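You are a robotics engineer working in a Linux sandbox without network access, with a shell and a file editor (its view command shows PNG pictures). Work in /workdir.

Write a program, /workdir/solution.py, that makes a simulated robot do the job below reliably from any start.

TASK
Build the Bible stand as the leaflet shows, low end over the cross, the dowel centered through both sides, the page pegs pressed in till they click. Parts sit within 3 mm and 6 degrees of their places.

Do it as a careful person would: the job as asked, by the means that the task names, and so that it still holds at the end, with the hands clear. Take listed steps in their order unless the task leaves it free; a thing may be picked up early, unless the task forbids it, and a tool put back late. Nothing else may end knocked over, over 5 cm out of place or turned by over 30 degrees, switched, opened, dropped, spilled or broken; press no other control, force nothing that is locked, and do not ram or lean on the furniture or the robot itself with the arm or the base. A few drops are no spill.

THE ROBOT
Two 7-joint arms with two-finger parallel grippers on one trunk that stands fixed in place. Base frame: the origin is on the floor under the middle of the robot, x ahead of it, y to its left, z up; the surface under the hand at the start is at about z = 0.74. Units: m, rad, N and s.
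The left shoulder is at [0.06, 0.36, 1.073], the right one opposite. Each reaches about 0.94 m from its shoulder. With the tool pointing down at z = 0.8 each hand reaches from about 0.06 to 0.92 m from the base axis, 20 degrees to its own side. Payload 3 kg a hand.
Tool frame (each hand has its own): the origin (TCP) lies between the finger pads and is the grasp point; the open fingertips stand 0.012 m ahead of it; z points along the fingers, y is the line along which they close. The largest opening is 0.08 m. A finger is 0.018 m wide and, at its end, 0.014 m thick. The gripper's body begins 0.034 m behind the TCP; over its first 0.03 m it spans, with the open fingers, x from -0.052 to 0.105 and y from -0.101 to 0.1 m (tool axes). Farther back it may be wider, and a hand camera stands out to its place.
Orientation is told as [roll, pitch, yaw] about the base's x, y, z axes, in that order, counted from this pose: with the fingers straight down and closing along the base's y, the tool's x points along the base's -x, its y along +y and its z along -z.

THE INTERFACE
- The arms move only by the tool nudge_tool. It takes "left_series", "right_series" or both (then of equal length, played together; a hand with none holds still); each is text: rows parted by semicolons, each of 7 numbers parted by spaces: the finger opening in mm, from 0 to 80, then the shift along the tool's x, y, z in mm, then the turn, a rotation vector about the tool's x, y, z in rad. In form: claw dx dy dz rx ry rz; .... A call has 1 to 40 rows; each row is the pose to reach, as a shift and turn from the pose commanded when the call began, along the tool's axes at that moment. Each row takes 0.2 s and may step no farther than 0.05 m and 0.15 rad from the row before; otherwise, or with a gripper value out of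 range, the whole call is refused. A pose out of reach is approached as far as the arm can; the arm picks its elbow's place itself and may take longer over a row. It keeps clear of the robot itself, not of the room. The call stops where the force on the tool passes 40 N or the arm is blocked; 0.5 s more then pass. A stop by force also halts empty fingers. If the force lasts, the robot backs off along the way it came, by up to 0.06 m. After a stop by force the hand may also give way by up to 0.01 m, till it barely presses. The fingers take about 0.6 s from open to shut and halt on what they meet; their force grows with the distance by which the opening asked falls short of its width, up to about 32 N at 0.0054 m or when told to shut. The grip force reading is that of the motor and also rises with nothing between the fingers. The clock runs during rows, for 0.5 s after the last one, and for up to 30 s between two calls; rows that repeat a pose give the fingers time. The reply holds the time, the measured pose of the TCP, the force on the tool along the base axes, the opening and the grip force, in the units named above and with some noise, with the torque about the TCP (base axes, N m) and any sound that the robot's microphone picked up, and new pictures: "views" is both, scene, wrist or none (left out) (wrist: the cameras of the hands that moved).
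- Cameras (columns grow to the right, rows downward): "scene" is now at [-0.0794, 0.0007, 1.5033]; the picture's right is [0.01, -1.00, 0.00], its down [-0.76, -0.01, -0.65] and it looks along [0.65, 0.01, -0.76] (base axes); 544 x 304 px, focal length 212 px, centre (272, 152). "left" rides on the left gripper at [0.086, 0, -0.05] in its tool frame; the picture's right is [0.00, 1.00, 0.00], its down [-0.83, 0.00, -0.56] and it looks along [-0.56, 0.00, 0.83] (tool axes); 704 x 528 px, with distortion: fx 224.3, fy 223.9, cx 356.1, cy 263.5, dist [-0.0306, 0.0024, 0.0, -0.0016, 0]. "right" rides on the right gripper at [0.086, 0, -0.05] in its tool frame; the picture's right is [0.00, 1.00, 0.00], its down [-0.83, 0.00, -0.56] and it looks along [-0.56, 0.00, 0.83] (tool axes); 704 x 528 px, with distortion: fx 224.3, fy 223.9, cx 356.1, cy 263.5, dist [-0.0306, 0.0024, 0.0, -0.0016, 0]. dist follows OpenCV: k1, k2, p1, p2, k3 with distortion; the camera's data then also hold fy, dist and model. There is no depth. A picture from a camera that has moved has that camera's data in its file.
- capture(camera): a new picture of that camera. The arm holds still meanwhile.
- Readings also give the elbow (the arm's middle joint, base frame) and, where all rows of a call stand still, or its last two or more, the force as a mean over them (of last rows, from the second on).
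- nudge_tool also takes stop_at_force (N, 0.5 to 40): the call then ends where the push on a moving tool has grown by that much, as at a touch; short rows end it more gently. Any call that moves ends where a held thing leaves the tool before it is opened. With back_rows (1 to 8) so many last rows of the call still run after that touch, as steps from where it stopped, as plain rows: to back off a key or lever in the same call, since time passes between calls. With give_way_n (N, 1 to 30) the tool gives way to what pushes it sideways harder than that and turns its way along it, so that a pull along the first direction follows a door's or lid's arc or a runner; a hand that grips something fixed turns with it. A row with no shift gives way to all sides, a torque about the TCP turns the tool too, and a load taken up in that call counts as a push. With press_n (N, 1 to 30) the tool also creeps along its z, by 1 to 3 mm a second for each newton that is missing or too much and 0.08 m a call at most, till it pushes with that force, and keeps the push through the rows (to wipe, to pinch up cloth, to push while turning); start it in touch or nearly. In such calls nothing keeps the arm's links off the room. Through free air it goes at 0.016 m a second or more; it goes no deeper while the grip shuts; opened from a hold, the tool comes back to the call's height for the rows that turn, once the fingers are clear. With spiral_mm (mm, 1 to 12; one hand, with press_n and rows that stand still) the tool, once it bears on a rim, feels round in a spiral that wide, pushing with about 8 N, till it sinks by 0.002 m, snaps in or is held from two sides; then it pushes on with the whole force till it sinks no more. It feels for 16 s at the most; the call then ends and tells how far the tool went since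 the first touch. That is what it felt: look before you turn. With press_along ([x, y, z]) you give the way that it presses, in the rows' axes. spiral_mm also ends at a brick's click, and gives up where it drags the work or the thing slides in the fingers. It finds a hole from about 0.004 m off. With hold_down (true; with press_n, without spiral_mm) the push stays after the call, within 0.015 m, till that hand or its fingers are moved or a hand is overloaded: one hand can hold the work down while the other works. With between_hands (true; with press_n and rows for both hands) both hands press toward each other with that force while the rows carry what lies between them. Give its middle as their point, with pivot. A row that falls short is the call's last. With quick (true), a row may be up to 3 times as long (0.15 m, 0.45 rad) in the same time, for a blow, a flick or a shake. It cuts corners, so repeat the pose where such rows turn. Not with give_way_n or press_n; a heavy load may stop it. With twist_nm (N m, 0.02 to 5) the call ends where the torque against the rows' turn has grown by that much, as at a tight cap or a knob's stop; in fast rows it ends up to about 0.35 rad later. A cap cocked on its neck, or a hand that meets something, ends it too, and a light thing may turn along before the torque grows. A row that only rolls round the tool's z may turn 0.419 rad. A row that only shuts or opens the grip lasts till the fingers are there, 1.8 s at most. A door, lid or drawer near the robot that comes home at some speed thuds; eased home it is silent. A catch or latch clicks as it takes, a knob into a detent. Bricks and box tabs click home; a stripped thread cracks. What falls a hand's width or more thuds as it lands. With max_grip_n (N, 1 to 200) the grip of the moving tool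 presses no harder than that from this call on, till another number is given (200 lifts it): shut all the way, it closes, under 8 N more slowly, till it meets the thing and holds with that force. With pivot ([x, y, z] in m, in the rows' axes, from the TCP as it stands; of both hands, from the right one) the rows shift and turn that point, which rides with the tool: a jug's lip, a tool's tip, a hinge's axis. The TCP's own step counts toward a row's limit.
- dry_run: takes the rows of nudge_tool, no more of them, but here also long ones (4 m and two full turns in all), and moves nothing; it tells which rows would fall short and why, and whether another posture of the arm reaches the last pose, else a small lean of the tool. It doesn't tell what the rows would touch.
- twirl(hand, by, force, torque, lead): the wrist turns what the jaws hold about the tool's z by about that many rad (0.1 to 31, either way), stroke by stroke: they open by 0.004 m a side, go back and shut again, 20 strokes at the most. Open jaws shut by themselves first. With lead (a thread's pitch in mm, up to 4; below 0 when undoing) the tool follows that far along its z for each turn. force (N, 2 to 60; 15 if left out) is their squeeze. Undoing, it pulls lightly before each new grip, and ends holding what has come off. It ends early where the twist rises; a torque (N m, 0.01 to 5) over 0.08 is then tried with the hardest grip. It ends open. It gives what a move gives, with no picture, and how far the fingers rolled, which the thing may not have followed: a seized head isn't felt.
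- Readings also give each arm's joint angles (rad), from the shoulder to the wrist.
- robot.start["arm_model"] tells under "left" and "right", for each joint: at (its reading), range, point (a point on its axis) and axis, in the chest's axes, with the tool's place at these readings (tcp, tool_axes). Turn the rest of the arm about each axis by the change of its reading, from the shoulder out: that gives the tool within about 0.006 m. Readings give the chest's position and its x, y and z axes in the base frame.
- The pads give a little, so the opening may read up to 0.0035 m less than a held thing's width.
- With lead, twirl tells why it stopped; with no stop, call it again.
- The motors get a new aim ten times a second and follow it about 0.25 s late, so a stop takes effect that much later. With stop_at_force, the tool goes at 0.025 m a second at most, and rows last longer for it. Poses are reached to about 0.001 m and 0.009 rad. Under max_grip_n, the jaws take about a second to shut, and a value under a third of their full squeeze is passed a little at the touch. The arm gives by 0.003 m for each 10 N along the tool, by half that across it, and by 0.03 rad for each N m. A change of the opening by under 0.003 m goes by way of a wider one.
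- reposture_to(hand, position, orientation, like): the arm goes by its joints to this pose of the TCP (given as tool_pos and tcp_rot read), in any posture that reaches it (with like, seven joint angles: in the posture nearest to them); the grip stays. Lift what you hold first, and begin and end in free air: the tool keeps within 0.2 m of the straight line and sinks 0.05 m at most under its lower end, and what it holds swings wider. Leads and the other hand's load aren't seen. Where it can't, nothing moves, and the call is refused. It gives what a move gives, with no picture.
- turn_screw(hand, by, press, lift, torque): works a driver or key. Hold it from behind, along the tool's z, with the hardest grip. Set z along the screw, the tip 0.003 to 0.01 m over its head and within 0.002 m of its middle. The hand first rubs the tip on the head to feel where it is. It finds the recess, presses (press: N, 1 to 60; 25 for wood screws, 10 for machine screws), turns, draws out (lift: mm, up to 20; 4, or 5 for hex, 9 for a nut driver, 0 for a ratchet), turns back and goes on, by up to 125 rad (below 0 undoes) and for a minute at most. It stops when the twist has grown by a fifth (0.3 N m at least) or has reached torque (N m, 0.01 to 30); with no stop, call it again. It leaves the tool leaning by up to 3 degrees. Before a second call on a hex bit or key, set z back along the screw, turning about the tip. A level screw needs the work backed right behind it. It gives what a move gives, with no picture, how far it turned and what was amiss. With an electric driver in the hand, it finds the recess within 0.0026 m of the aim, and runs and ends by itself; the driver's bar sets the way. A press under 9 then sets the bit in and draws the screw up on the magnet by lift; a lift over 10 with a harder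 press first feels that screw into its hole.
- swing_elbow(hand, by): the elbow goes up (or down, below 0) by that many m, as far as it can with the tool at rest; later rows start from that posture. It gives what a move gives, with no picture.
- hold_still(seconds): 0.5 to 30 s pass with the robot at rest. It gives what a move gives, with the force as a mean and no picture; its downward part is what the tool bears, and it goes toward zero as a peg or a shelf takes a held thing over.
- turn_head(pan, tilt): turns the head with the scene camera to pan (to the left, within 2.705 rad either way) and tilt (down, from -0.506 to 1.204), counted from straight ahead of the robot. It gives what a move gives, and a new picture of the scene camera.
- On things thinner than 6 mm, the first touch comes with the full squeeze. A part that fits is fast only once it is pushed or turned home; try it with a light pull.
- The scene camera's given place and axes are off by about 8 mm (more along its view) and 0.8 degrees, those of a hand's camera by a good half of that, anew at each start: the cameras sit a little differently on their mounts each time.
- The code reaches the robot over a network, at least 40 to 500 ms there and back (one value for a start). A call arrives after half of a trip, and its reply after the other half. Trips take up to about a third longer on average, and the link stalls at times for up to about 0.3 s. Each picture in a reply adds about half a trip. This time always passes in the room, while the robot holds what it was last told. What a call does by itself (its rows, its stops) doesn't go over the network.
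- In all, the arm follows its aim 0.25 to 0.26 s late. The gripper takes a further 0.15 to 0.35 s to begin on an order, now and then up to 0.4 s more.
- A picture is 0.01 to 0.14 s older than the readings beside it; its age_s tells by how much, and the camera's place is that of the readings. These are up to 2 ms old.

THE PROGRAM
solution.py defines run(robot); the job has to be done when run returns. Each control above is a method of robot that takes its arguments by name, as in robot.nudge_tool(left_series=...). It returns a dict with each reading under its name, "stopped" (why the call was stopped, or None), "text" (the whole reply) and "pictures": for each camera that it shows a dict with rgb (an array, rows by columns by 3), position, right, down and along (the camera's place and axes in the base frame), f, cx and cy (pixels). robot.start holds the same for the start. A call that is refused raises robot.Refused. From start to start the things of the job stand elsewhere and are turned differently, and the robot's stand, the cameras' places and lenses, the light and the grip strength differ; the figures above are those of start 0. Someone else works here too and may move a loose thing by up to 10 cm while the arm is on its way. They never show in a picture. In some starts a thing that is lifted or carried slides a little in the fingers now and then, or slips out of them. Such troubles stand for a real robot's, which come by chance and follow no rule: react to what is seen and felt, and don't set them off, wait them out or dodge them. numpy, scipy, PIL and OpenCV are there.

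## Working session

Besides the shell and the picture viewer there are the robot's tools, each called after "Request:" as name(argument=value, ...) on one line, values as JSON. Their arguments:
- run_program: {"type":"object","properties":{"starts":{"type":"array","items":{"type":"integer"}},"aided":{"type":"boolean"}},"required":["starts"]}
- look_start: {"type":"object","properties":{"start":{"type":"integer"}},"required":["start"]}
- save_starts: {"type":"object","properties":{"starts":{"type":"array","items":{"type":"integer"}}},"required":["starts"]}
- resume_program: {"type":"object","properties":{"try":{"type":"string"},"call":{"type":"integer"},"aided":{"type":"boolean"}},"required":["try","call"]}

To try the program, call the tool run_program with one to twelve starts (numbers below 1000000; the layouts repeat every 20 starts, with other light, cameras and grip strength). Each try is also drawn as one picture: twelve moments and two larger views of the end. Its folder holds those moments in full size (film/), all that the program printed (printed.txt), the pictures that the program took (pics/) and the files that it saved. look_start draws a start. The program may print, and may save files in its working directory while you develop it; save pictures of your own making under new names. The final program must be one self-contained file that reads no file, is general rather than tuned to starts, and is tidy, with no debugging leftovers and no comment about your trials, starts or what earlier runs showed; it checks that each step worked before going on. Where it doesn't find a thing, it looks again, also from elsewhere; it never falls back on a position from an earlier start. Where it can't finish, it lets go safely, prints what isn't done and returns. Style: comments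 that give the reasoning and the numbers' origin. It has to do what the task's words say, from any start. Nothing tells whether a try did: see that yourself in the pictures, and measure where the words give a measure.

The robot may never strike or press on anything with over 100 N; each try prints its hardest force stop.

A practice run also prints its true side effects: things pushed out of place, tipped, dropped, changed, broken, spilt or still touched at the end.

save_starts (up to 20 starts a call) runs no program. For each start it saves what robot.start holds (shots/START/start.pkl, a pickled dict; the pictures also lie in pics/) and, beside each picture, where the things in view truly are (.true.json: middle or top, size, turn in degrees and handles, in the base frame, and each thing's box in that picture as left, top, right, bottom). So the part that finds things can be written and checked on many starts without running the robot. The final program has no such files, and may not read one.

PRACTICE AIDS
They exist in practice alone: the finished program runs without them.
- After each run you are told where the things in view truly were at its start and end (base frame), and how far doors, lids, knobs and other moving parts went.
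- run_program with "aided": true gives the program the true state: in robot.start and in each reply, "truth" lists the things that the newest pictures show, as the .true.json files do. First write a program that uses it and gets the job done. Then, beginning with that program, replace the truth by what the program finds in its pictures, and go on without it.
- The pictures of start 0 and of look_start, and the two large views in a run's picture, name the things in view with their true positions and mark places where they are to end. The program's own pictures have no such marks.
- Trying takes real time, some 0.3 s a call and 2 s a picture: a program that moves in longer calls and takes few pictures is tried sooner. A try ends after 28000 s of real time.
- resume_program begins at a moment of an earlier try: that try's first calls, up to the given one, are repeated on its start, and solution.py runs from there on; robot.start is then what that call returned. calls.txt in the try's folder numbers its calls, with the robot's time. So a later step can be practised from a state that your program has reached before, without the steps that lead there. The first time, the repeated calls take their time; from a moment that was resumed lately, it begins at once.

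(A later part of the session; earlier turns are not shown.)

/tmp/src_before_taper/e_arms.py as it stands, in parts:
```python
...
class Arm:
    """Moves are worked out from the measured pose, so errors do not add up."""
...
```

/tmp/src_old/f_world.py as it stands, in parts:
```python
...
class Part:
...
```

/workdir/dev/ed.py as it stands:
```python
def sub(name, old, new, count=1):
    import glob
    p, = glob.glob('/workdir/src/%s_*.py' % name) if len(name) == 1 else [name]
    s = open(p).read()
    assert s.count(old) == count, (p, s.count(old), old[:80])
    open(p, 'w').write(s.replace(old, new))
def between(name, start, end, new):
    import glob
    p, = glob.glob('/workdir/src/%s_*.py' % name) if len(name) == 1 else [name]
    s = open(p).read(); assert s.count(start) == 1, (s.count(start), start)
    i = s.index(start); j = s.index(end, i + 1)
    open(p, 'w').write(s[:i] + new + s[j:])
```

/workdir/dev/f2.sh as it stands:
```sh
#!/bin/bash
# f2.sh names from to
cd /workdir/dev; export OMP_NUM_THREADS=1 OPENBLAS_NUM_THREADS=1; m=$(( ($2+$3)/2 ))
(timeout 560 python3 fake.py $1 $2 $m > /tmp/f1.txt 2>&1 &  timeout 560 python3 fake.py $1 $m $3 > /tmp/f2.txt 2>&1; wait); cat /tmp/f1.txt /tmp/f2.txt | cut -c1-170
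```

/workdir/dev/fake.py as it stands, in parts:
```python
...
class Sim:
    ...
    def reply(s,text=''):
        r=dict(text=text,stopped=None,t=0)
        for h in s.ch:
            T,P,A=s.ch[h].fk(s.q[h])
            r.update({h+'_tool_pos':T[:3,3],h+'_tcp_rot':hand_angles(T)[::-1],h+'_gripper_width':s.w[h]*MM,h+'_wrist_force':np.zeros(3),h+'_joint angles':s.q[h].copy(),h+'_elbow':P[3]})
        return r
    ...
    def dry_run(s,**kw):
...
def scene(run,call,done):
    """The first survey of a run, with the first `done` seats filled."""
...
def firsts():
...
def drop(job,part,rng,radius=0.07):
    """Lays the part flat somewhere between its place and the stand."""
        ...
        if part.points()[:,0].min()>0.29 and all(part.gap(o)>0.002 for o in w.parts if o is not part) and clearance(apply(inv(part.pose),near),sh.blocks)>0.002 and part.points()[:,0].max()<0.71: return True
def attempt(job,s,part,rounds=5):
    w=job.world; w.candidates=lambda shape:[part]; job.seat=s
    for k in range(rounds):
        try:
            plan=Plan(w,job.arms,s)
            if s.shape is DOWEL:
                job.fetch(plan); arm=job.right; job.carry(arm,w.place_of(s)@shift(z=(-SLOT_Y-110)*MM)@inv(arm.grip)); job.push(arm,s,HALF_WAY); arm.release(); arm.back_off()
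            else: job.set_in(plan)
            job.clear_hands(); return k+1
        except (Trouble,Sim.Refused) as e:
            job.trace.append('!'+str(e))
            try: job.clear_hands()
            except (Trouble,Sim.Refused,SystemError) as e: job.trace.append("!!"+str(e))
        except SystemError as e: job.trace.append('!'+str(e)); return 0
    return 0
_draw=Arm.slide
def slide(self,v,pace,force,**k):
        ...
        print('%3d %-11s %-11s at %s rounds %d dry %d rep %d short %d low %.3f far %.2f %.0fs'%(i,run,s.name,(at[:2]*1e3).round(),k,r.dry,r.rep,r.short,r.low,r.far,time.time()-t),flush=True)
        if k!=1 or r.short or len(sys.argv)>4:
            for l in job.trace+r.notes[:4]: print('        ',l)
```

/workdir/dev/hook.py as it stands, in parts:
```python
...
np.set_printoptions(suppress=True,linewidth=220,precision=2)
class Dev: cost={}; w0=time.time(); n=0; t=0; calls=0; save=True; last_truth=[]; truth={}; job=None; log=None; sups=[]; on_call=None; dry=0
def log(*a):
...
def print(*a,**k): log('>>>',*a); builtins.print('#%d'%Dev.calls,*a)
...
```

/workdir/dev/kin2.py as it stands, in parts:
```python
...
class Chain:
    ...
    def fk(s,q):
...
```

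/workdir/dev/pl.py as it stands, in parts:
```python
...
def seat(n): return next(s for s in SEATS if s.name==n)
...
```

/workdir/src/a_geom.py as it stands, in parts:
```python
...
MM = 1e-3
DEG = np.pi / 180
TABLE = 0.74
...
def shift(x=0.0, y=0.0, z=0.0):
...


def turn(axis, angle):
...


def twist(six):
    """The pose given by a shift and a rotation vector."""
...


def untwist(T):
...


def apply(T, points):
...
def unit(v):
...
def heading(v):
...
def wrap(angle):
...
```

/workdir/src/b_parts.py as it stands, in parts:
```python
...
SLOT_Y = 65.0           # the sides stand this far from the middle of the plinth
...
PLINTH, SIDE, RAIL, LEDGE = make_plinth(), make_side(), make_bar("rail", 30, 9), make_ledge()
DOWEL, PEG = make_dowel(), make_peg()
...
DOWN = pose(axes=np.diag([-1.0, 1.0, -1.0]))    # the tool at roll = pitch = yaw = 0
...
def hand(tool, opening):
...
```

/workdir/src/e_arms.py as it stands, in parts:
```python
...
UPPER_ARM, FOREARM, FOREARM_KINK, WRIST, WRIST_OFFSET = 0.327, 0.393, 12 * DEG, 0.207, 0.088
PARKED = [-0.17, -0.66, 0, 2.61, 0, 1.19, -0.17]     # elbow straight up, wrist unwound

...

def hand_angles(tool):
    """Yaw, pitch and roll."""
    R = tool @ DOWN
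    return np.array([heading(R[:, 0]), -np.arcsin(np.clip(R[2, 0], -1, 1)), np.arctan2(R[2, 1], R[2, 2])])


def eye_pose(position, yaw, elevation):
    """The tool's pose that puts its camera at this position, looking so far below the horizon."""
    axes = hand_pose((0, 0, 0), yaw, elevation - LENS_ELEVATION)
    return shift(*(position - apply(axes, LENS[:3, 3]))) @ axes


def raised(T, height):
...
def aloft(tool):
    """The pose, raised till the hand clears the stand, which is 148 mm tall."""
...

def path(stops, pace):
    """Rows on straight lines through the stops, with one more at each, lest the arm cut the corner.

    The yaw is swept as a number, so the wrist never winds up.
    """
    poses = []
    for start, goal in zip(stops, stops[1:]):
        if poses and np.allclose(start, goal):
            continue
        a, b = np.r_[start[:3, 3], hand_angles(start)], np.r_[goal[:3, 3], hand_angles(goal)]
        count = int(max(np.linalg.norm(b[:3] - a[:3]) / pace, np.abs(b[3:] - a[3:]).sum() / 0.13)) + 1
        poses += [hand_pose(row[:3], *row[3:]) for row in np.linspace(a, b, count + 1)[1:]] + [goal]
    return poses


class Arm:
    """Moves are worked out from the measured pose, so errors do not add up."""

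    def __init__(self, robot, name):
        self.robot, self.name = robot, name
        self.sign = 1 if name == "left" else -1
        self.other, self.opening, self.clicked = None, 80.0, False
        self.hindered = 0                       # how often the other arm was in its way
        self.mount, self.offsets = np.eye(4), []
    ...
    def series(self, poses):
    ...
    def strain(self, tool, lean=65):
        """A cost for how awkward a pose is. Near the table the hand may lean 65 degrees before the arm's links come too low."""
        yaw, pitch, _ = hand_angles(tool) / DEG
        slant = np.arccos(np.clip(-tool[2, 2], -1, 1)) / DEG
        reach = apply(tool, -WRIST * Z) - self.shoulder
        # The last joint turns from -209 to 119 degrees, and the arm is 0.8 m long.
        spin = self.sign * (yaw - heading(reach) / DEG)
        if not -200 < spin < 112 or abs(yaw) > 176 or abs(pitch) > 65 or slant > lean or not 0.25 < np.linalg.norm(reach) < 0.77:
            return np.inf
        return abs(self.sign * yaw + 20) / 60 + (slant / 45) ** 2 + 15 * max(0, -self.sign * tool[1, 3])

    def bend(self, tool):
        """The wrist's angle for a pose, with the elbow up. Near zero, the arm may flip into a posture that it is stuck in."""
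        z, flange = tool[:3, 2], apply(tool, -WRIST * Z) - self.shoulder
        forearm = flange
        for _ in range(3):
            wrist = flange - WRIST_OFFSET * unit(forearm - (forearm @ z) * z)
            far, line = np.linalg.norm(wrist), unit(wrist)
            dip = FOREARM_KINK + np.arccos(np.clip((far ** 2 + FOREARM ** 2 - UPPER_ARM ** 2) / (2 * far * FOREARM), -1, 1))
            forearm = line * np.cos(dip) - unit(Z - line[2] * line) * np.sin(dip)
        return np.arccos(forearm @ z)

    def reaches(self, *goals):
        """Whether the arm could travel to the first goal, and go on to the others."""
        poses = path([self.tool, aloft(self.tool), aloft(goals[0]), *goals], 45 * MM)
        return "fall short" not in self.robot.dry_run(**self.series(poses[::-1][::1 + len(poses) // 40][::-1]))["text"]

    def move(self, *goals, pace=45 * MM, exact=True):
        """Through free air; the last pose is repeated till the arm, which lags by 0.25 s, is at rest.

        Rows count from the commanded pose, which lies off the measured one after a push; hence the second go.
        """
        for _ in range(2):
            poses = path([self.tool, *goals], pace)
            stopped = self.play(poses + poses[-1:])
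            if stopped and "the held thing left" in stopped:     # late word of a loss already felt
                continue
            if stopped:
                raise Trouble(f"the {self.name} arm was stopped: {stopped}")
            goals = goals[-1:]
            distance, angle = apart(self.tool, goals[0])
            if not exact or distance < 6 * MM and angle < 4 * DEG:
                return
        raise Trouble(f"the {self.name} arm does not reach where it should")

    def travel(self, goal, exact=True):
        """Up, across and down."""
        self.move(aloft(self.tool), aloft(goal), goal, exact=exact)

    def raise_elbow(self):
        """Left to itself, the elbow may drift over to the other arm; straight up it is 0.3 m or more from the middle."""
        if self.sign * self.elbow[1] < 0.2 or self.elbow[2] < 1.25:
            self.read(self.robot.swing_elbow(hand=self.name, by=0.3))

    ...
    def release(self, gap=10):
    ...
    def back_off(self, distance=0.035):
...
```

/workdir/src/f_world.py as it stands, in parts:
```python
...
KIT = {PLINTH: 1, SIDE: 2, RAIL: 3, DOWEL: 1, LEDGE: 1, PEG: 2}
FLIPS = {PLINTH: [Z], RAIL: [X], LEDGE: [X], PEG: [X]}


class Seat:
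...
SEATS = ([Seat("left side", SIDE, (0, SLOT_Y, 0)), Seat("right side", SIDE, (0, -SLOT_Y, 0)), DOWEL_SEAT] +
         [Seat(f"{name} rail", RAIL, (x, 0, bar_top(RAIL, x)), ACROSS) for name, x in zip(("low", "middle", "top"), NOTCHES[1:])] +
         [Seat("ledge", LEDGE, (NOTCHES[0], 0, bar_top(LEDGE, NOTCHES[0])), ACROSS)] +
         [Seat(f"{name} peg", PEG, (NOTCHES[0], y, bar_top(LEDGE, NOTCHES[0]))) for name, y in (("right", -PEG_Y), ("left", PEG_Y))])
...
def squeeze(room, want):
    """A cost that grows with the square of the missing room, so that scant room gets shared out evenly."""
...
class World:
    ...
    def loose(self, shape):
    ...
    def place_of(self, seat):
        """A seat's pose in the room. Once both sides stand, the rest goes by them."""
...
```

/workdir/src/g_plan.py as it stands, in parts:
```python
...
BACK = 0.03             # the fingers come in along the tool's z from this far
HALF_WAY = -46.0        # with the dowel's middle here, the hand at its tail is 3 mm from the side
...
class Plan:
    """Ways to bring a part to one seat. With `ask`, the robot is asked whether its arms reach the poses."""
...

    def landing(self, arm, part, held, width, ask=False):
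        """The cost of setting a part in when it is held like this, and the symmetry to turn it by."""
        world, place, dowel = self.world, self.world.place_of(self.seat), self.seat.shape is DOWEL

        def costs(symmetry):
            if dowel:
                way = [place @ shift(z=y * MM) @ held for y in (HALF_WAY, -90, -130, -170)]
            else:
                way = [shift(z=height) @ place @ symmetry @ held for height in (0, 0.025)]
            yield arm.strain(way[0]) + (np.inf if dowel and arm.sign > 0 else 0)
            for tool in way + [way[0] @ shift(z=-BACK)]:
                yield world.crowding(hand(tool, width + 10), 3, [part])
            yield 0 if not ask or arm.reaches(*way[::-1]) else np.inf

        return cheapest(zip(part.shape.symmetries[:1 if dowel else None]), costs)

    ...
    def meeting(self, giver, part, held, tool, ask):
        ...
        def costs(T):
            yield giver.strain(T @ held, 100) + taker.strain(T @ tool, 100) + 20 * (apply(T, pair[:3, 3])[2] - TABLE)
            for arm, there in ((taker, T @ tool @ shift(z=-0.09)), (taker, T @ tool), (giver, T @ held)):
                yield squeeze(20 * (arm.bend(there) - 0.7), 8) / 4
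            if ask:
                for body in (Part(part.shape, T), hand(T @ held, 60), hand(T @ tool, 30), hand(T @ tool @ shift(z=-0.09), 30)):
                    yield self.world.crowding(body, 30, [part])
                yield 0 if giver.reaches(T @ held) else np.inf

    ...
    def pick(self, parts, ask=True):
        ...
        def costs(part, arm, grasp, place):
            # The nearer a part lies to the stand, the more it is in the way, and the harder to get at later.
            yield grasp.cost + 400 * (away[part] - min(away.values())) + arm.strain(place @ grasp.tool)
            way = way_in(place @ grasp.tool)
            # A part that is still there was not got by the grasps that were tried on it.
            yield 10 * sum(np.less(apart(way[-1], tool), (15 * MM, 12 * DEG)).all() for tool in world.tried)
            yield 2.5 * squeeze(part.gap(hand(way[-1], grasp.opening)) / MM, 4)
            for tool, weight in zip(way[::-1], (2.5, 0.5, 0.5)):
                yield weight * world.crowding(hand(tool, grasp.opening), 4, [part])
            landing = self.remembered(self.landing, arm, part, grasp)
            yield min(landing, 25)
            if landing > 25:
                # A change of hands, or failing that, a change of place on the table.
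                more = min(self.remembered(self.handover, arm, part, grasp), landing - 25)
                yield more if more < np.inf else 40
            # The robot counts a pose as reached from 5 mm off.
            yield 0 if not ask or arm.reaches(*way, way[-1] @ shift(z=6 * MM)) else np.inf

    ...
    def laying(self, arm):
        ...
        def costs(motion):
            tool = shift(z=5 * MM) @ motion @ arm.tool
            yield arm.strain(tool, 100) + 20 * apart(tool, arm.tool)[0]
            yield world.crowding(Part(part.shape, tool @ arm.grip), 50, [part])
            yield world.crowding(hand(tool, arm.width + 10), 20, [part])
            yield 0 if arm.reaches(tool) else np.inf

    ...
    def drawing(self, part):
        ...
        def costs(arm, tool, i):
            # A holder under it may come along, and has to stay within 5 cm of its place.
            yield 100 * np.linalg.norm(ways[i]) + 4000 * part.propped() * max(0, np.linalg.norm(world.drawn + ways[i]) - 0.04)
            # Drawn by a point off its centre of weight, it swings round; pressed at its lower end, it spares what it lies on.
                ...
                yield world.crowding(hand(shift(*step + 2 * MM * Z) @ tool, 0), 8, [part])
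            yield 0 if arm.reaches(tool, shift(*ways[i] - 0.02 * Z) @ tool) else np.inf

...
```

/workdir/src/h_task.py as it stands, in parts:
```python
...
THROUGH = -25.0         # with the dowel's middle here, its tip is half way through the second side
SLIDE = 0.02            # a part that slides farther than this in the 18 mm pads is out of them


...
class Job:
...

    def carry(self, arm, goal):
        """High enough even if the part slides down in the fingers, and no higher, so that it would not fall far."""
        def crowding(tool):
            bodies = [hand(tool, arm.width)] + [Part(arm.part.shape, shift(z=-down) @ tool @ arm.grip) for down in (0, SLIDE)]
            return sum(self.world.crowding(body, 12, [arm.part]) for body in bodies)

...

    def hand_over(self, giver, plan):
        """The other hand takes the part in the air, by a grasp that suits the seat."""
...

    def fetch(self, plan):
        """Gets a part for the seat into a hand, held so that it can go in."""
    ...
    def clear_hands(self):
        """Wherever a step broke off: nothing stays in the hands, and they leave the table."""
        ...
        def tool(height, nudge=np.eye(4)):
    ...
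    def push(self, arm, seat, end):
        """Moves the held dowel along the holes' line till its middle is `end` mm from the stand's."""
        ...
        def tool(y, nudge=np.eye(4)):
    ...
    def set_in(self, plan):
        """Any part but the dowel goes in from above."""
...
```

```bash
cd /workdir/dev; cat > e.py <<'EOF'
from ed import *
between('e','def hand_angles(','def eye_pose(','''def hand_angles(tool):
    """How the tool leans, as a rotation vector's x and y, and its yaw before that."""
    R = tool @ DOWN
    yaw = np.arctan2(R[1, 0] - R[0, 1], R[0, 0] + R[1, 1])
    return np.r_[untwist(R @ turn(Z, -yaw))[3:5], yaw]


''')
between('e','def path(stops','class Arm:','''def path(stops, pace):
    """Rows on straight lines through the stops, with one more at each, lest the arm cut the corner.

    Lean and yaw are swept as numbers, each on its own, so the wrist neither winds up nor swings about.
    """
    poses = []
    for start, goal in zip(stops, stops[1:]):
        if poses and np.allclose(start, goal):
            continue
        a, b = np.r_[start[:3, 3], hand_angles(start)], np.r_[goal[:3, 3], hand_angles(goal)]
        count = int(max(np.linalg.norm(b[:3] - a[:3]) / pace, (np.linalg.norm(b[3:5] - a[3:5]) + abs(b[5] - a[5])) / 0.13)) + 1
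        poses += [twist([*row[:5], 0]) @ turn(Z, row[5]) @ DOWN for row in np.linspace(a, b, count + 1)[1:]] + [goal]
    return poses


''')
sub('e','''        yaw, pitch, _ = hand_angles(tool) / DEG
        slant = np.arccos(np.clip(-tool[2, 2], -1, 1)) / DEG
        reach = apply(tool, -WRIST * Z) - self.shoulder
''','''        yaw = np.arctan2(-tool[1, 0] - tool[0, 1], tool[1, 1] - tool[0, 0]) / DEG
        slant = np.arccos(np.clip(-tool[2, 2], -1, 1)) / DEG
        reach = apply(tool, -WRIST * Z) - self.shoulder
''')
sub('e',' or abs(pitch) > 65 or slant > lean',' or slant > lean')
sub('/workdir/dev/hook.py','class Dev:','''def ypr(tool):
    R = tool @ DOWN
    return np.array([heading(R[:, 0]), -np.arcsin(np.clip(R[2, 0], -1, 1)), np.arctan2(R[2, 1], R[2, 2])])
class Dev:''')
EOF
python3 e.py; sed -i 's/hand_angles(/ypr(/g' hook.py fake.py pl.py; cat >> dv.py <<'EOF'
def ypr(tool):
    R = tool @ DOWN
    return np.array([heading(R[:, 0]), -np.arcsin(np.clip(R[2, 0], -1, 1)), np.arctan2(R[2, 1], R[2, 2])])
EOF
./f2.sh left_side,right_side 0 30 | grep -v "drawn into"
```

```text
  0 021_start28 left side   at [ 552. -366.] rounds 2 dry 10 rep 2 short 0 low 0.155 far 0.69 4s
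         r [ 419. -318.  752.] [174.   0.   0.] [ 0.5  0.2 -0.3  2.8  0.5  0.1 -3.3]
         l [411. -12. 968.] [-180.  -36.   64.] [ 0.9  0.1 -0.4  2.5  1.5  1.2 -3.4]
  1 019_start8  right side  at [ 528. -301.] rounds 2 dry 96 rep 2 short 2 low 0.122 far 0.68 5s
         r [ 536. -228.  752.] [56. -0.  0.] [ 0.2  0.4  0.1  2.4 -0.1  0.3 -0.6]
         !the right arm does not reach where it should
         r [ 521. -248.  828.] [-43.  20. -18.] [-0.1  0.4  0.3  2.1 -0.   1.1  0.9]
         right joint at its end [-0.94  1.28  1.33  2.83 -0.   -0.58 -2.11]
         right joint at its end [-0.95  1.41  1.33  2.83 -0.   -0.58 -2.26]
  2 021_start28 left side   at [ 540. -305.] rounds 2 dry 10 rep 2 short 0 low 0.155 far 0.65 4s
         r [ 406. -359.  752.] [-29.  -0.   0.] [-0.4  0.2  0.2  2.8 -0.5  0.1  0.9]
         l [512. -16. 909.] [ -5.  27. -60.] [ 0.2  0.4  0.2  2.1  1.3  1.1 -0.3]
  3 021_start26 right side  at [ 591. -350.] rounds 1 dry 9 rep 1 short 0 low 0.155 far 0.69 2s
  4 021_start24 left side   at [ 394. -280.] rounds 1 dry 8 rep 2 short 0 low 0.154 far 0.63 2s
  5 021_start23 right side  at [ 556. -305.] rounds 1 dry 9 rep 1 short 0 low 0.155 far 0.69 2s
  6 019_start8  left side   at [ 394. -331.] rounds 1 dry 9 rep 1 short 0 low 0.155 far 0.65 2s
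  7 021_start34 right side  at [ 454. -254.] rounds 1 dry 9 rep 1 short 0 low 0.155 far 0.65 2s
  8 021_start24 left side   at [ 497. -223.] rounds 2 dry 10 rep 2 short 0 low 0.155 far 0.63 3s
         r [ 369. -156.  752.] [-75.  -0.   0.] [ 0.4  0.2  0.1  2.8 -0.3  0.1  2.1]
         l [525.  75. 909.] [ 20.  27. -60.] [ 0.3  0.2 -0.   2.4  1.6  1.  -0.4]
  9 019_start19 right side  at [ 599. -233.] rounds 2 dry 11 rep 1 short 0 low 0.155 far 0.71 4s
         r [ 569. -142.  752.] [96.  0.  0.] [ 0.3  0.5  0.1  2.2 -0.1  0.4 -1.2]
         l [431.  57. 968.] [-180.  -36.   64.] [ 0.8  0.1 -0.5  2.5  1.4  1.3 -3.4]
 10 021_start25 left side   at [ 487. -340.] rounds 1 dry 10 rep 1 short 0 low 0.159 far 0.67 3s
 11 019_start13 right side  at [ 515. -310.] rounds 2 dry 11 rep 1 short 0 low 0.155 far 0.60 3s
         r [ 490. -325.  752.] [9. 0. 0.] [-0.   0.3  0.1  2.6 -0.1  0.2  0. ]
         l [ 375.   19. 1018.] [-180.  -36.   64.] [ 1.1 -0.2 -0.6  2.6  1.3  1.1 -3.2]
 12 021_start22 left side   at [ 568. -181.] rounds 0 dry 0 rep 0 short 0 low 9.000 far 0.00 3s
         !there is no room to take a side
         !there is no room to take a side
         !there is no room to take a side
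         !there is no room to take a side
         !there is no room to take a side
 13 021_start30 right side  at [ 573. -343.] rounds 1 dry 9 rep 1 short 0 low 0.155 far 0.70 2s
 14 019_start13 left side   at [ 373. -296.] rounds 2 dry 11 rep 1 short 0 low 0.154 far 0.53 3s
         r [ 325. -196.  752.] [65. -0.  0.] [ 0.4  0.2  0.   3.  -0.2  0.  -0.4]
         l [478.   8. 963.] [ -2.  32. -15.] [0.2 0.3 0.4 1.9 0.4 1.3 0.4]
 15 021_start34 right side  at [ 468. -213.] rounds 1 dry 9 rep 2 short 0 low 0.155 far 0.65 1s
 16 021_start20 left side   at [ 400. -136.] rounds 1 dry 9 rep 1 short 0 low 0.155 far 0.68 1s
 17 021_start25 right side  at [ 423. -341.] rounds 1 dry 11 rep 2 short 0 low 0.154 far 0.58 2s
 18 021_start30 left side   at [ 530. -299.] rounds 1 dry 9 rep 2 short 0 low 0.154 far 0.69 2s
 19 021_start21 right side  at [ 566. -150.] rounds 2 dry 10 rep 1 short 0 low 0.155 far 0.72 3s
         r [ 669. -153.  752.] [50.  0.  0.] [ 0.1  0.7  0.3  1.8 -0.3  0.6 -0.4]
         l [426.  17. 968.] [-180.  -36.   64.] [ 0.8  0.1 -0.5  2.5  1.4  1.3 -3.4]
 20 021_start30 left side   at [ 583. -309.] rounds 1 dry 11 rep 0 short 0 low 0.140 far 0.64 4s
 21 019_start16 right side  at [ 470. -200.] rounds 1 dry 9 rep 1 short 0 low 0.155 far 0.66 2s
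 22 021_start25 left side   at [ 583. -299.] rounds 0 dry 0 rep 0 short 0 low 9.000 far 0.00 2s
         !there is no room to take a side
         !there is no room to take a side
         !there is no room to take a side
         !there is no room to take a side
         !there is no room to take a side
 23 019_start10 right side  at [ 568. -357.] rounds 2 dry 10 rep 2 short 0 low 0.155 far 0.72 5s
         r [ 479. -341.  752.] [62. -0.  0.] [ 0.1  0.3 -0.   2.6  0.1  0.2 -1.1]
         l [508.  28. 960.] [165. -38.  60.] [ 0.3  0.4 -0.1  2.   1.1  1.5 -3.3]
 24 019_start18 left side   at [ 383. -379.] rounds 1 dry 9 rep 1 short 0 low 0.155 far 0.62 2s
 25 019_start9  right side  at [ 369. -211.] rounds 1 dry 9 rep 1 short 0 low 0.155 far 0.55 2s
 26 021_start28 left side   at [ 519. -349.] rounds 2 dry 10 rep 1 short 0 low 0.155 far 0.65 4s
         r [ 394. -311.  752.] [-69.  -0.   0.] [-0.3  0.2  0.3  2.9 -0.6  0.1  1.8]
         l [512. -16. 909.] [ -5.  27. -60.] [ 0.2  0.4  0.2  2.1  1.3  1.1 -0.3]
 27 019_start10 right side  at [ 583. -275.] rounds 2 dry 17 rep 2 short 2 low 0.134 far 0.70 6s
         r [ 647. -311.  752.] [-2.  0.  0.] [-0.   0.6  0.1  2.  -0.1  0.5  0.2]
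         !the left arm does not reach where it should
         l [ 362. -279.  810.] [-157.  -17.   53.] [ 1.5  0.7 -0.4  1.9  2.5  0.5 -3.6]
         left joint at its end [ 0.59 -0.07 -0.33  2.6   1.67  1.04 -3.65]
         left joint at its end [ 0.2  -0.06  0.06  2.59  1.67  1.06 -3.65]
 28 021_start23 left side   at [ 585. -433.] rounds 2 dry 12 rep 1 short 0 low 0.155 far 0.64 5s
         r [ 584. -388.  752.] [-26.  -0.   0.] [-0.1  0.5  0.1  2.3 -0.1  0.4  0.5]
         l [514. -53. 913.] [-27.  32. -15.] [0.3 0.7 0.4 1.4 0.1 1.6 0.3]
 29 021_start34 right side  at [ 408. -235.] rounds 2 dry 11 rep 1 short 0 low 0.154 far 0.65 4s
         r [ 464. -269.  752.] [-25.   0.   0.] [-0.1  0.3  0.3  2.6 -0.4  0.2  1. ]
         l [375.  35. 968.] [-180.  -36.   64.] [ 1.  -0.1 -0.6  2.6  1.4  1.2 -3.4]
```

```bash
cd /workdir/dev; cat > e.py <<'EOF'
from ed import *
between('e','    def bend(self','    def reaches(','''    def wrist_room(self, tool):
        """How far, with the elbow up, the wrist is from straight, where it may flip and get stuck, or from the last joint's end."""
        z, flange = tool[:3, 2], apply(tool, -WRIST * Z) - self.shoulder
        forearm = flange
        for _ in range(3):
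            wrist = flange - WRIST_OFFSET * unit(forearm - (forearm @ z) * z)
            far, line = np.linalg.norm(wrist), unit(wrist)
            dip = FOREARM_KINK + np.arccos(np.clip((far ** 2 + FOREARM ** 2 - UPPER_ARM ** 2) / (2 * far * FOREARM), -1, 1))
            forearm = line * np.cos(dip) - unit(Z - line[2] * line) * np.sin(dip)
        spin = self.sign * heading(-forearm @ tool[:3, :2])
        return min(np.arccos(forearm @ z) - 0.3, SPIN_RANGE - abs(wrap(spin - SPIN_MIDDLE)))

''')
between('e','    def reaches(self','    def move(','''    def reaches(self, *goals):
        poses = path([self.tool, *goals], 45 * MM)
        return "fall short" not in self.robot.dry_run(**self.series(poses[::-1][::1 + len(poses) // 40][::-1]))["text"]

''')
between('e','    def travel(self','    def raise_elbow(','''    def travel(self, goal, exact=True):
        """Up, across and down."""
        self.move(aloft(self.tool), aloft(goal), goal, exact=exact)

''')
sub('e','''PARKED = [''','''SPIN_MIDDLE, SPIN_RANGE = -45 * DEG, 164 * DEG       # the last joint turns so far either way
PARKED = [''')
sub('e','''        yaw = np.arctan2(-tool[1, 0] - tool[0, 1], tool[1, 1] - tool[0, 0]) / DEG
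        slant = np.arccos(np.clip(-tool[2, 2], -1, 1)) / DEG
        reach = apply(tool, -WRIST * Z) - self.shoulder
        # The last joint turns from -209 to 119 degrees, and the arm is 0.8 m long.
        spin = self.sign * (yaw - heading(reach) / DEG)
        if not -200 < spin < 112 or abs(yaw) > 176 or slant > lean or not 0.25 < np.linalg.norm(reach) < 0.77:
            return np.inf
        return abs(self.sign * yaw + 20) / 60 + (slant / 45) ** 2 + 15 * max(0, -self.sign * tool[1, 3])
''','''        yaw, slant, reach = yaw_of(tool), np.arccos(np.clip(-tool[2, 2], -1, 1)) / DEG, apply(tool, -WRIST * Z) - self.shoulder
        spin = self.sign * (yaw - heading(reach)) - SPIN_MIDDLE
        if abs(spin) > SPIN_RANGE - 7 * DEG or abs(yaw) > 176 * DEG or slant > lean or not 0.25 < np.linalg.norm(reach) < 0.77:
            return np.inf
        return abs(self.sign * yaw + 20 * DEG) + (slant / 45) ** 2 + 15 * max(0, -self.sign * tool[1, 3])
''')
between('e','def hand_angles(','def eye_pose(','''def yaw_of(tool):
    return np.arctan2(-tool[1, 0] - tool[0, 1], tool[1, 1] - tool[0, 0])


def hand_angles(tool):
    """How the tool leans, as a rotation vector's x and y, and its yaw before that."""
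    return np.r_[untwist(tool @ DOWN @ turn(Z, -yaw_of(tool)))[3:5], yaw_of(tool)]


''')
# route
between('h','    def carry(self','    def hand_over(','''    def carry(self, arm, goal):
        arm.move(*self.world.route(arm, goal))

''')
open('/workdir/src/f_world.py','a').write('''
    def route(self, arm, goal):
        """Up, across and down. With a part, high enough even if that slides down in the fingers, and no higher, lest it fall far."""
        if not arm.part:
            return aloft(arm.tool), aloft(goal), goal

        def crowding(tool):
            bodies = [hand(tool, arm.width)] + [Part(arm.part.shape, shift(z=-down) @ tool @ arm.grip) for down in (0, SLIDE)]
            return sum(self.crowding(body, 12, [arm.part]) for body in bodies)

        allowed = min(crowding(shift(z=SLIDE) @ goal), 5) + 0.5
        for height in np.arange(TABLE + 0.04, TABLE + 0.35, 0.02):
            if all(crowding(tool) < allowed for tool in path([raised(arm.tool, height), raised(goal, height)], 15 * MM)):
                break
        return raised(arm.tool, height), raised(goal, height), goal
''')
sub('h','''SLIDE = 0.02            # a part that slides farther than this in the 18 mm pads is out of them
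''','')
sub('f','''FLIPS = {PLINTH: [Z], RAIL: [X], LEDGE: [X], PEG: [X]}
''','''FLIPS = {PLINTH: [Z], RAIL: [X], LEDGE: [X], PEG: [X]}
SLIDE = 0.02                # a part that slides farther than this in the 18 mm pads is out of them
''')
sub('g','''    def landing(self''','''    def reaches(self, arm, first, *more):
        return 0 if arm.reaches(*self.world.route(arm, first), *more) else np.inf

    def landing(self''')
sub('g','yield 0 if not ask or arm.reaches(*way[::-1]) else np.inf','yield ask and self.reaches(arm, *way[::-1])')
sub('g','yield 0 if giver.reaches(T @ held) else np.inf','yield self.reaches(giver, T @ held)')
sub('g','yield 0 if not ask or arm.reaches(*way, way[-1] @ shift(z=6 * MM)) else np.inf','yield ask and self.reaches(arm, *way, way[-1] @ shift(z=6 * MM))')
sub('g','yield 0 if arm.reaches(tool) else np.inf','yield self.reaches(arm, shift(z=0.045) @ tool, tool)')
sub('g','yield 0 if arm.reaches(tool, shift(*ways[i] - 0.02 * Z) @ tool) else np.inf','yield self.reaches(arm, tool, shift(*ways[i] - 0.02 * Z) @ tool)')
sub('g','yield squeeze(20 * (arm.bend(there) - 0.7), 8) / 4','yield squeeze(20 * (arm.wrist_room(there) - 0.4), 8) / 4')
sub('g','for height in (0, 0.025)]','for height in (0, 0.025, 0.05)]')
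sub('g','for tool in way + [way[0] @ shift(z=-BACK)]:','for tool in way[:4 if dowel else 2] + [way[0] @ shift(z=-BACK)]:')
EOF
python3 e.py; python3 - <<'EOF'
from kin2 import *
from fake import *
job=Job(Sim())
for arm in job.arms:
    for q in (PARKED,[0.55,0.28,0,2.24,1.49,1.66,-3.4],[0.2,0.2,0,1.5,-1,1.3,1.8],[0.2,0.2,0,1.5,-1,0.5,0.8]):
        print(q,arm.wrist_room(job.robot.ch[arm.name].fk(np.array(q))[0]))
EOF
```

```text
[-0.17, -0.66, 0, 2.61, 0, 1.19, -0.17] 0.8915153048064699
[0.55, 0.28, 0, 2.24, 1.49, 1.66, -3.4] 0.24057971900712838
[0.2, 0.2, 0, 1.5, -1, 1.3, 1.8] 0.27244883791859076
[0.2, 0.2, 0, 1.5, -1, 0.5, 0.8] 0.1983246424018622
[-0.17, -0.66, 0, 2.61, 0, 1.19, -0.17] 0.8911316563471698
[0.55, 0.28, 0, 2.24, 1.49, 1.66, -3.4] 0.24058832028496857
[0.2, 0.2, 0, 1.5, -1, 1.3, 1.8] 0.27219868464526664
[0.2, 0.2, 0, 1.5, -1, 0.5, 0.8] 0.19792023034572265
```

```bash
cd /workdir/dev; cat > e.py <<'EOF'
from ed import *
sub('g','for height in (0, 0.025, 0.05)]','for height in (0, 0.025)]')
sub('g','for tool in way[:4 if dowel else 2] + [way[0] @ shift(z=-BACK)]:','for tool in way + [way[0] @ shift(z=-BACK)]:')
f='/workdir/dev/fake.py'
between(f,'def attempt(','_draw=Arm.slide','''def attempt(job,s,part,rounds=7):
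    w=job.world; k=0
    for s in [t for t in SEATS[SEATS.index(s):] if t.shape is s.shape]:
        job.seat=s
        while not part.seat:
            k+=1
            if k>rounds: return 0
            try:
                plan=Plan(w,job.arms,s)
                if s.shape is DOWEL:
                    job.fetch(plan); arm=job.right; job.carry(arm,w.place_of(s)@shift(z=(-SLOT_Y-110)*MM)@inv(arm.grip)); job.push(arm,s,HALF_WAY); arm.release(); arm.back_off(); p=part
                else: p=job.set_in(plan)
                p.seat=s; p.pose=w.place_of(s); k-=1; job.clear_hands(); break
            except (Trouble,Sim.Refused) as e:
                job.trace.append('!'+str(e))
                try: job.clear_hands()
                except (Trouble,Sim.Refused,SystemError) as e: job.trace.append("!!"+str(e))
                if 'no room' in str(e): return 0
            except SystemError as e: job.trace.append('!'+str(e)); return 0
    return k+1
''')
sub(f,"if k!=1 or r.short or len(sys.argv)>4:","if k==0 or any(l[0]=='!' and 'drawn' not in l for l in job.trace) or r.short or r.low<0.06 or len(sys.argv)>4:")
EOF
python3 e.py; ./f2.sh left_side,right_side 0 120 > /tmp/o.txt; grep -c rounds /tmp/o.txt; grep -o "rounds [0-9]" /tmp/o.txt | sort | uniq -c;  grep -B1 "^     " /tmp/o.txt | grep -v "^--"
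```

```text
117
      1 rounds 0
     73 rounds 1
     41 rounds 2
      2 rounds 3
 14 019_start13 left side   at [ 373. -296.] rounds 2 dry 21 rep 2 short 3 low 0.146 far 0.61 8s
         r [ 473. -270.  825.] [ 16. -31.  -0.] [ 0.8  0.3 -0.7  2.9 -0.4 -0.6  0.3]
         !the side cannot be set in as it is held
         r [ 548. -301.  817.] [ -4. -31.   0.] [-2.2 -0.4  2.3  2.7 -0.4 -0.4  0.7]
         r [ 368. -222.  752.] [65. -0.  0.] [ 0.3  0.2  0.1  2.9 -0.2  0.1 -0.6]
         l [476.  15. 959.] [ -5.  27. -60.] [ 0.2  0.2  0.1  2.3  1.3  1.2 -0.3]
         right joint at its end [-2.09  0.13  2.2   2.31  2.86 -0.58 -2.81]
         right joint at its end [-2.43  0.2   2.48  2.38  2.86 -0.58 -2.87]
         right joint at its end [-2.56  0.24  2.58  2.43  2.86 -0.58 -2.91]
 16 021_start20 left side   at [ 400. -136.] rounds 2 dry 29 rep 4 short 3 low 0.155 far 0.68 6s
         r [ 570. -193.  825.] [ 14. -31.   0.] [ 1.1  0.6 -1.   2.5 -1.  -0.5  1.2]
         !the side cannot be set in as it is held
         r [ 577. -236.  817.] [ 34. -31.   0.] [ 0.5  0.3 -0.1  2.3  1.9  0.2 -2.1]
         r [343. -89. 752.] [-68.  -0.   0.] [ 0.6  0.3  0.1  2.7 -0.2  0.2  2.1]
         l [587.   1. 931.] [ -5.  13. -23.] [0.2 0.4 0.3 1.8 0.4 1.  0.2]
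         right joint at its end [ 0.95  0.14 -1.08  2.26 -2.43 -0.58  2.08]
         right joint at its end [ 1.41  0.13 -1.58  2.33 -2.43 -0.58  2.08]
         right joint at its end [ 1.81  0.14 -2.03  2.39 -2.43 -0.58  2.08]
 40 021_start20 left side   at [388. -60.] rounds 2 dry 37 rep 3 short 3 low 0.155 far 0.71 9s
         r [ 570. -193.  825.] [ 14. -31.   0.] [ 1.1  0.6 -1.   2.5 -1.  -0.5  1.2]
         !the side cannot be set in as it is held
         r [ 577. -236.  817.] [ 34. -31.   0.] [ 0.5  0.3 -0.1  2.3  1.9  0.2 -2.1]
         r [366.  10. 752.] [79. -0.  0.] [ 0.5  0.4  0.3  2.4 -0.4  0.3 -0.2]
         l [582.   9. 959.] [ -5.  27. -60.] [ 0.2  0.4  0.1  1.9  1.2  1.3 -0.2]
         right joint at its end [ 0.95  0.14 -1.08  2.26 -2.43 -0.58  2.08]
         right joint at its end [ 1.41  0.13 -1.58  2.33 -2.43 -0.58  2.08]
         right joint at its end [ 1.81  0.14 -2.03  2.39 -2.43 -0.58  2.08]
 54 019_start17 left side   at [ 466. -290.] rounds 3 dry 14 rep 3 short 0 low 0.155 far 0.58 9s
         r [ 443. -212.  825.] [ 22. -31.  -0.] [ 0.7  0.2 -0.4  3.  -0.2 -0.6  0.1]
         !the fingers do not get to the side
         r [ 443. -212.  825.] [ 22. -15.  -0.] [ 0.1  0.   0.2  2.9 -0.1 -0.   0.1]
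         !a side had to be drawn into the open
         r [ 358. -310.  752.] [ 4. -0.  0.] [ 0.1  0.2  0.   3.  -0.1  0.   0.2]
         l [490.   3. 913.] [ -2.  32. -15.] [0.2 0.4 0.4 1.9 0.4 1.3 0.4]
 59 021_start26 right side  at [ 643. -345.] rounds 0 dry 10 rep 0 short 0 low 0.137 far 0.64 10s
         r [ 670. -412.  755.] [141.  30.   0.] [ 0.2  0.6 -0.3  2.1 -1.3  0.1 -1.2]
         !the side cannot be set in as it is held
         !there is no room to take a side
 98 019_start17 left side   at [ 552. -237.] rounds 2 dry 12 rep 2 short 0 low 0.155 far 0.62 3s
         r [ 443. -212.  825.] [ 22. -31.  -0.] [ 0.7  0.2 -0.4  3.  -0.2 -0.6  0.1]
         !the fingers do not get to the side
         r [ 443. -212.  825.] [ 22. -15.  -0.] [ 0.1  0.   0.2  2.9 -0.1 -0.   0.1]
         r [ 544. -164.  752.] [67. -0.  0.] [ 0.1  0.5  0.2  2.3 -0.3  0.4 -0.6]
         l [487.  10. 959.] [ -5.  27. -60.] [ 0.3  0.2  0.1  2.2  1.3  1.2 -0.3]
106 021_start20 left side   at [ 562. -279.] rounds 3 dry 30 rep 1 short 0 low 0.155 far 0.82 12s
         r [ 570. -193.  825.] [ 14. -31.   0.] [ 1.1  0.6 -1.   2.5 -1.  -0.5  1.2]
         !the side cannot be set in as it is held
         r [ 698. -211.  817.] [ -6. -31.   0.] [ 0.3  0.5 -0.1  2.  -1.2  0.1  1.5]
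         !a side had to be drawn into the open
         r [ 568. -256.  752.] [-10.   0.   0.] [ 0.2  0.5  0.   2.3 -0.   0.4  0.4]
         l [ 486.   -4. 1027.] [-156.  -43.   46.] [ 0.8  0.  -0.4  2.3  1.3  1.  -2.8]
114 019_start13 left side   at [ 454. -326.] rounds 2 dry 29 rep 3 short 3 low 0.147 far 0.53 9s
         r [ 473. -270.  825.] [ 16. -31.  -0.] [ 0.8  0.3 -0.7  2.9 -0.4 -0.6  0.3]
         !the side cannot be set in as it is held
         r [ 332. -262.  817.] [ 76. -15.   0.] [-0.8 -0.7  1.4  3.   1.6  0.9 -2.1]
         r [ 381. -318.  752.] [-35.  -0.   0.] [-0.2  0.2  0.2  2.9 -0.5  0.1  1.1]
         l [465.  37. 909.] [ 20.  27. -60.] [ 0.4  0.1  0.   2.5  1.8  0.9 -0.5]
         right joint at its end [-2.14  0.31  2.01  2.62 -2.86 -0.58  1.74]
         right joint at its end [-2.24  0.29  2.12  2.62 -2.86 -0.58  1.83]
         right joint at its end [-2.36  0.27  2.23  2.61 -2.86 -0.58  1.92]
```

```bash
cd /workdir/dev; cat > e.py <<'EOF'
from ed import *
between('e','    def strain(self','    def reaches(','''    def forearm(self, tool, ahead):
        """Its direction with the elbow up, if the tool's axis lies `ahead` of the wrist."""
        z = tool[:3, 2]
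        wrist = tool[:3, 3] - WRIST * z - WRIST_OFFSET * unit(ahead - (ahead @ z) * z) - self.shoulder
        far, line = np.linalg.norm(wrist), unit(wrist)
        dip = FOREARM_KINK + np.arccos(min((far ** 2 + FOREARM ** 2 - UPPER_ARM ** 2) / (2 * far * FOREARM), 1))
        return line * np.cos(dip) - unit(Z - line[2] * line) * np.sin(dip)

    def strain(self, tool, lean=65):
        """A cost for how awkward a pose is. Near the table the hand may lean 65 degrees before the arm's links come too low."""
        yaw, slant = yaw_of(tool), np.arccos(np.clip(-tool[2, 2], -1, 1)) / DEG
        reach = tool[:3, 3] - WRIST * tool[:3, 2] - self.shoulder
        spin = self.sign * (yaw - heading(reach)) - SPIN_MIDDLE
        if abs(spin) > SPIN_RANGE - 7 * DEG or abs(yaw) > 176 * DEG or slant > lean or not 0.25 < np.linalg.norm(reach) < 0.77:
            return np.inf
        # The wrist bends upward by 0.58 rad only.
        ahead = unit(reach * [1, 1, 0])
        forearm = self.forearm(tool, ahead)
        upward = forearm @ ahead * tool[2, 2] - forearm[2] * ahead @ tool[:3, 2]
        return abs(self.sign * yaw + 20 * DEG) + (slant / 45) ** 2 + 15 * max(0, -self.sign * tool[1, 3]) + 25 * max(0, upward - 0.35)

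    def wrist_room(self, tool):
        """How far the wrist is from nearly straight, where it may flip and get stuck, or from the last joint's end."""
        forearm = tool[:3, 3] - self.shoulder
        for _ in range(3):
            forearm = self.forearm(tool, forearm)
        spin = self.sign * heading(-forearm @ tool[:3, :2])
        return min(np.arccos(forearm @ tool[:3, 2]) - 0.3, SPIN_RANGE - abs(wrap(spin - SPIN_MIDDLE)))

''')
EOF
python3 e.py; for i in 14 16 54 59; do python3 fake.py left_side,right_side $i $((i+1)) v; done; cat > t51.py <<'EOF'
from fake import *
import fake
old=Plan.meeting
def m(self,giver,part,held,tool,ask):
    r=old(self,giver,part,held,tool,ask)
    if ask: print('meeting',r[0],self.world.crowding(hand(giver.tool,41),12,[part]))
    return r
Plan.meeting=m
i=59; names=['left_side','right_side']; F=firsts()
rng=np.random.default_rng(i); s=seat(names[i%len(names)].replace('_',' ')); run,call=F[rng.integers(len(F))]
job=scene(run,call,SEATS.index(s)); part=job.world.loose(s.shape)[0]; drop(job,part,rng)
d=Sim.dry_run
def dr(s,**k):
    r=d(s,**k); print(r['text']); return r
Sim.dry_run=dr
attempt(job,s,part); print(job.trace)
EOF
python3 t51.py
```

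```text
 14 019_start13 left side   at [ 373. -296.] rounds 1 dry 11 rep 2 short 0 low 0.155 far 0.61 3s
         r [ 473. -270.  825.] [ 16. -15.  -0.] [ 0.1  0.1  0.2  2.8  0.2 -0.  -0.2]
         r [ 368. -222.  752.] [65. -0.  0.] [ 0.5  0.2 -0.   2.9  0.1  0.1 -0.8]
         l [476.  15. 959.] [ -5.  27. -60.] [ 0.2  0.2  0.1  2.3  1.3  1.2 -0.3]
 16 021_start20 left side   at [ 400. -136.] rounds 2 dry 29 rep 4 short 3 low 0.155 far 0.68 7s
         r [ 570. -193.  825.] [ 14. -31.   0.] [ 1.1  0.6 -1.   2.5 -1.  -0.5  1.2]
         !the side cannot be set in as it is held
         r [ 577. -236.  817.] [ 34. -31.   0.] [ 0.5  0.3 -0.1  2.3  1.9  0.2 -2.1]
         r [343. -89. 752.] [-68.  -0.   0.] [ 0.6  0.3  0.1  2.7 -0.2  0.2  2.1]
         l [587.   1. 931.] [ -5.  13. -23.] [0.2 0.4 0.3 1.8 0.4 1.  0.2]
         right joint at its end [ 0.95  0.14 -1.08  2.26 -2.43 -0.58  2.08]
         right joint at its end [ 1.41  0.13 -1.58  2.33 -2.43 -0.58  2.08]
         right joint at its end [ 1.81  0.14 -2.03  2.39 -2.43 -0.58  2.08]
 54 019_start17 left side   at [ 466. -290.] rounds 2 dry 13 rep 2 short 0 low 0.155 far 0.58 8s
         r [ 443. -212.  825.] [ 22. -15.  -0.] [ 0.1  0.   0.2  2.9 -0.1 -0.   0.1]
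         !a side had to be drawn into the open
         r [ 358. -310.  752.] [ 4. -0.  0.] [ 0.1  0.2  0.   3.  -0.1  0.   0.2]
         l [490.   3. 913.] [ -2.  32. -15.] [0.2 0.4 0.4 1.9 0.4 1.3 0.4]
 59 021_start26 right side  at [ 643. -345.] rounds 0 dry 10 rep 0 short 0 low 0.137 far 0.64 12s
         r [ 670. -412.  755.] [141.  30.   0.] [ 0.2  0.6 -0.3  2.1 -1.3  0.1 -1.2]
         !the side cannot be set in as it is held
         !there is no room to take a side










['r [ 670. -412.  755.] [141.  30.   0.] [ 0.2  0.6 -0.3  2.1 -1.3  0.1 -1.2]', '!the side cannot be set in as it is held', '!there is no room to take a side']
```

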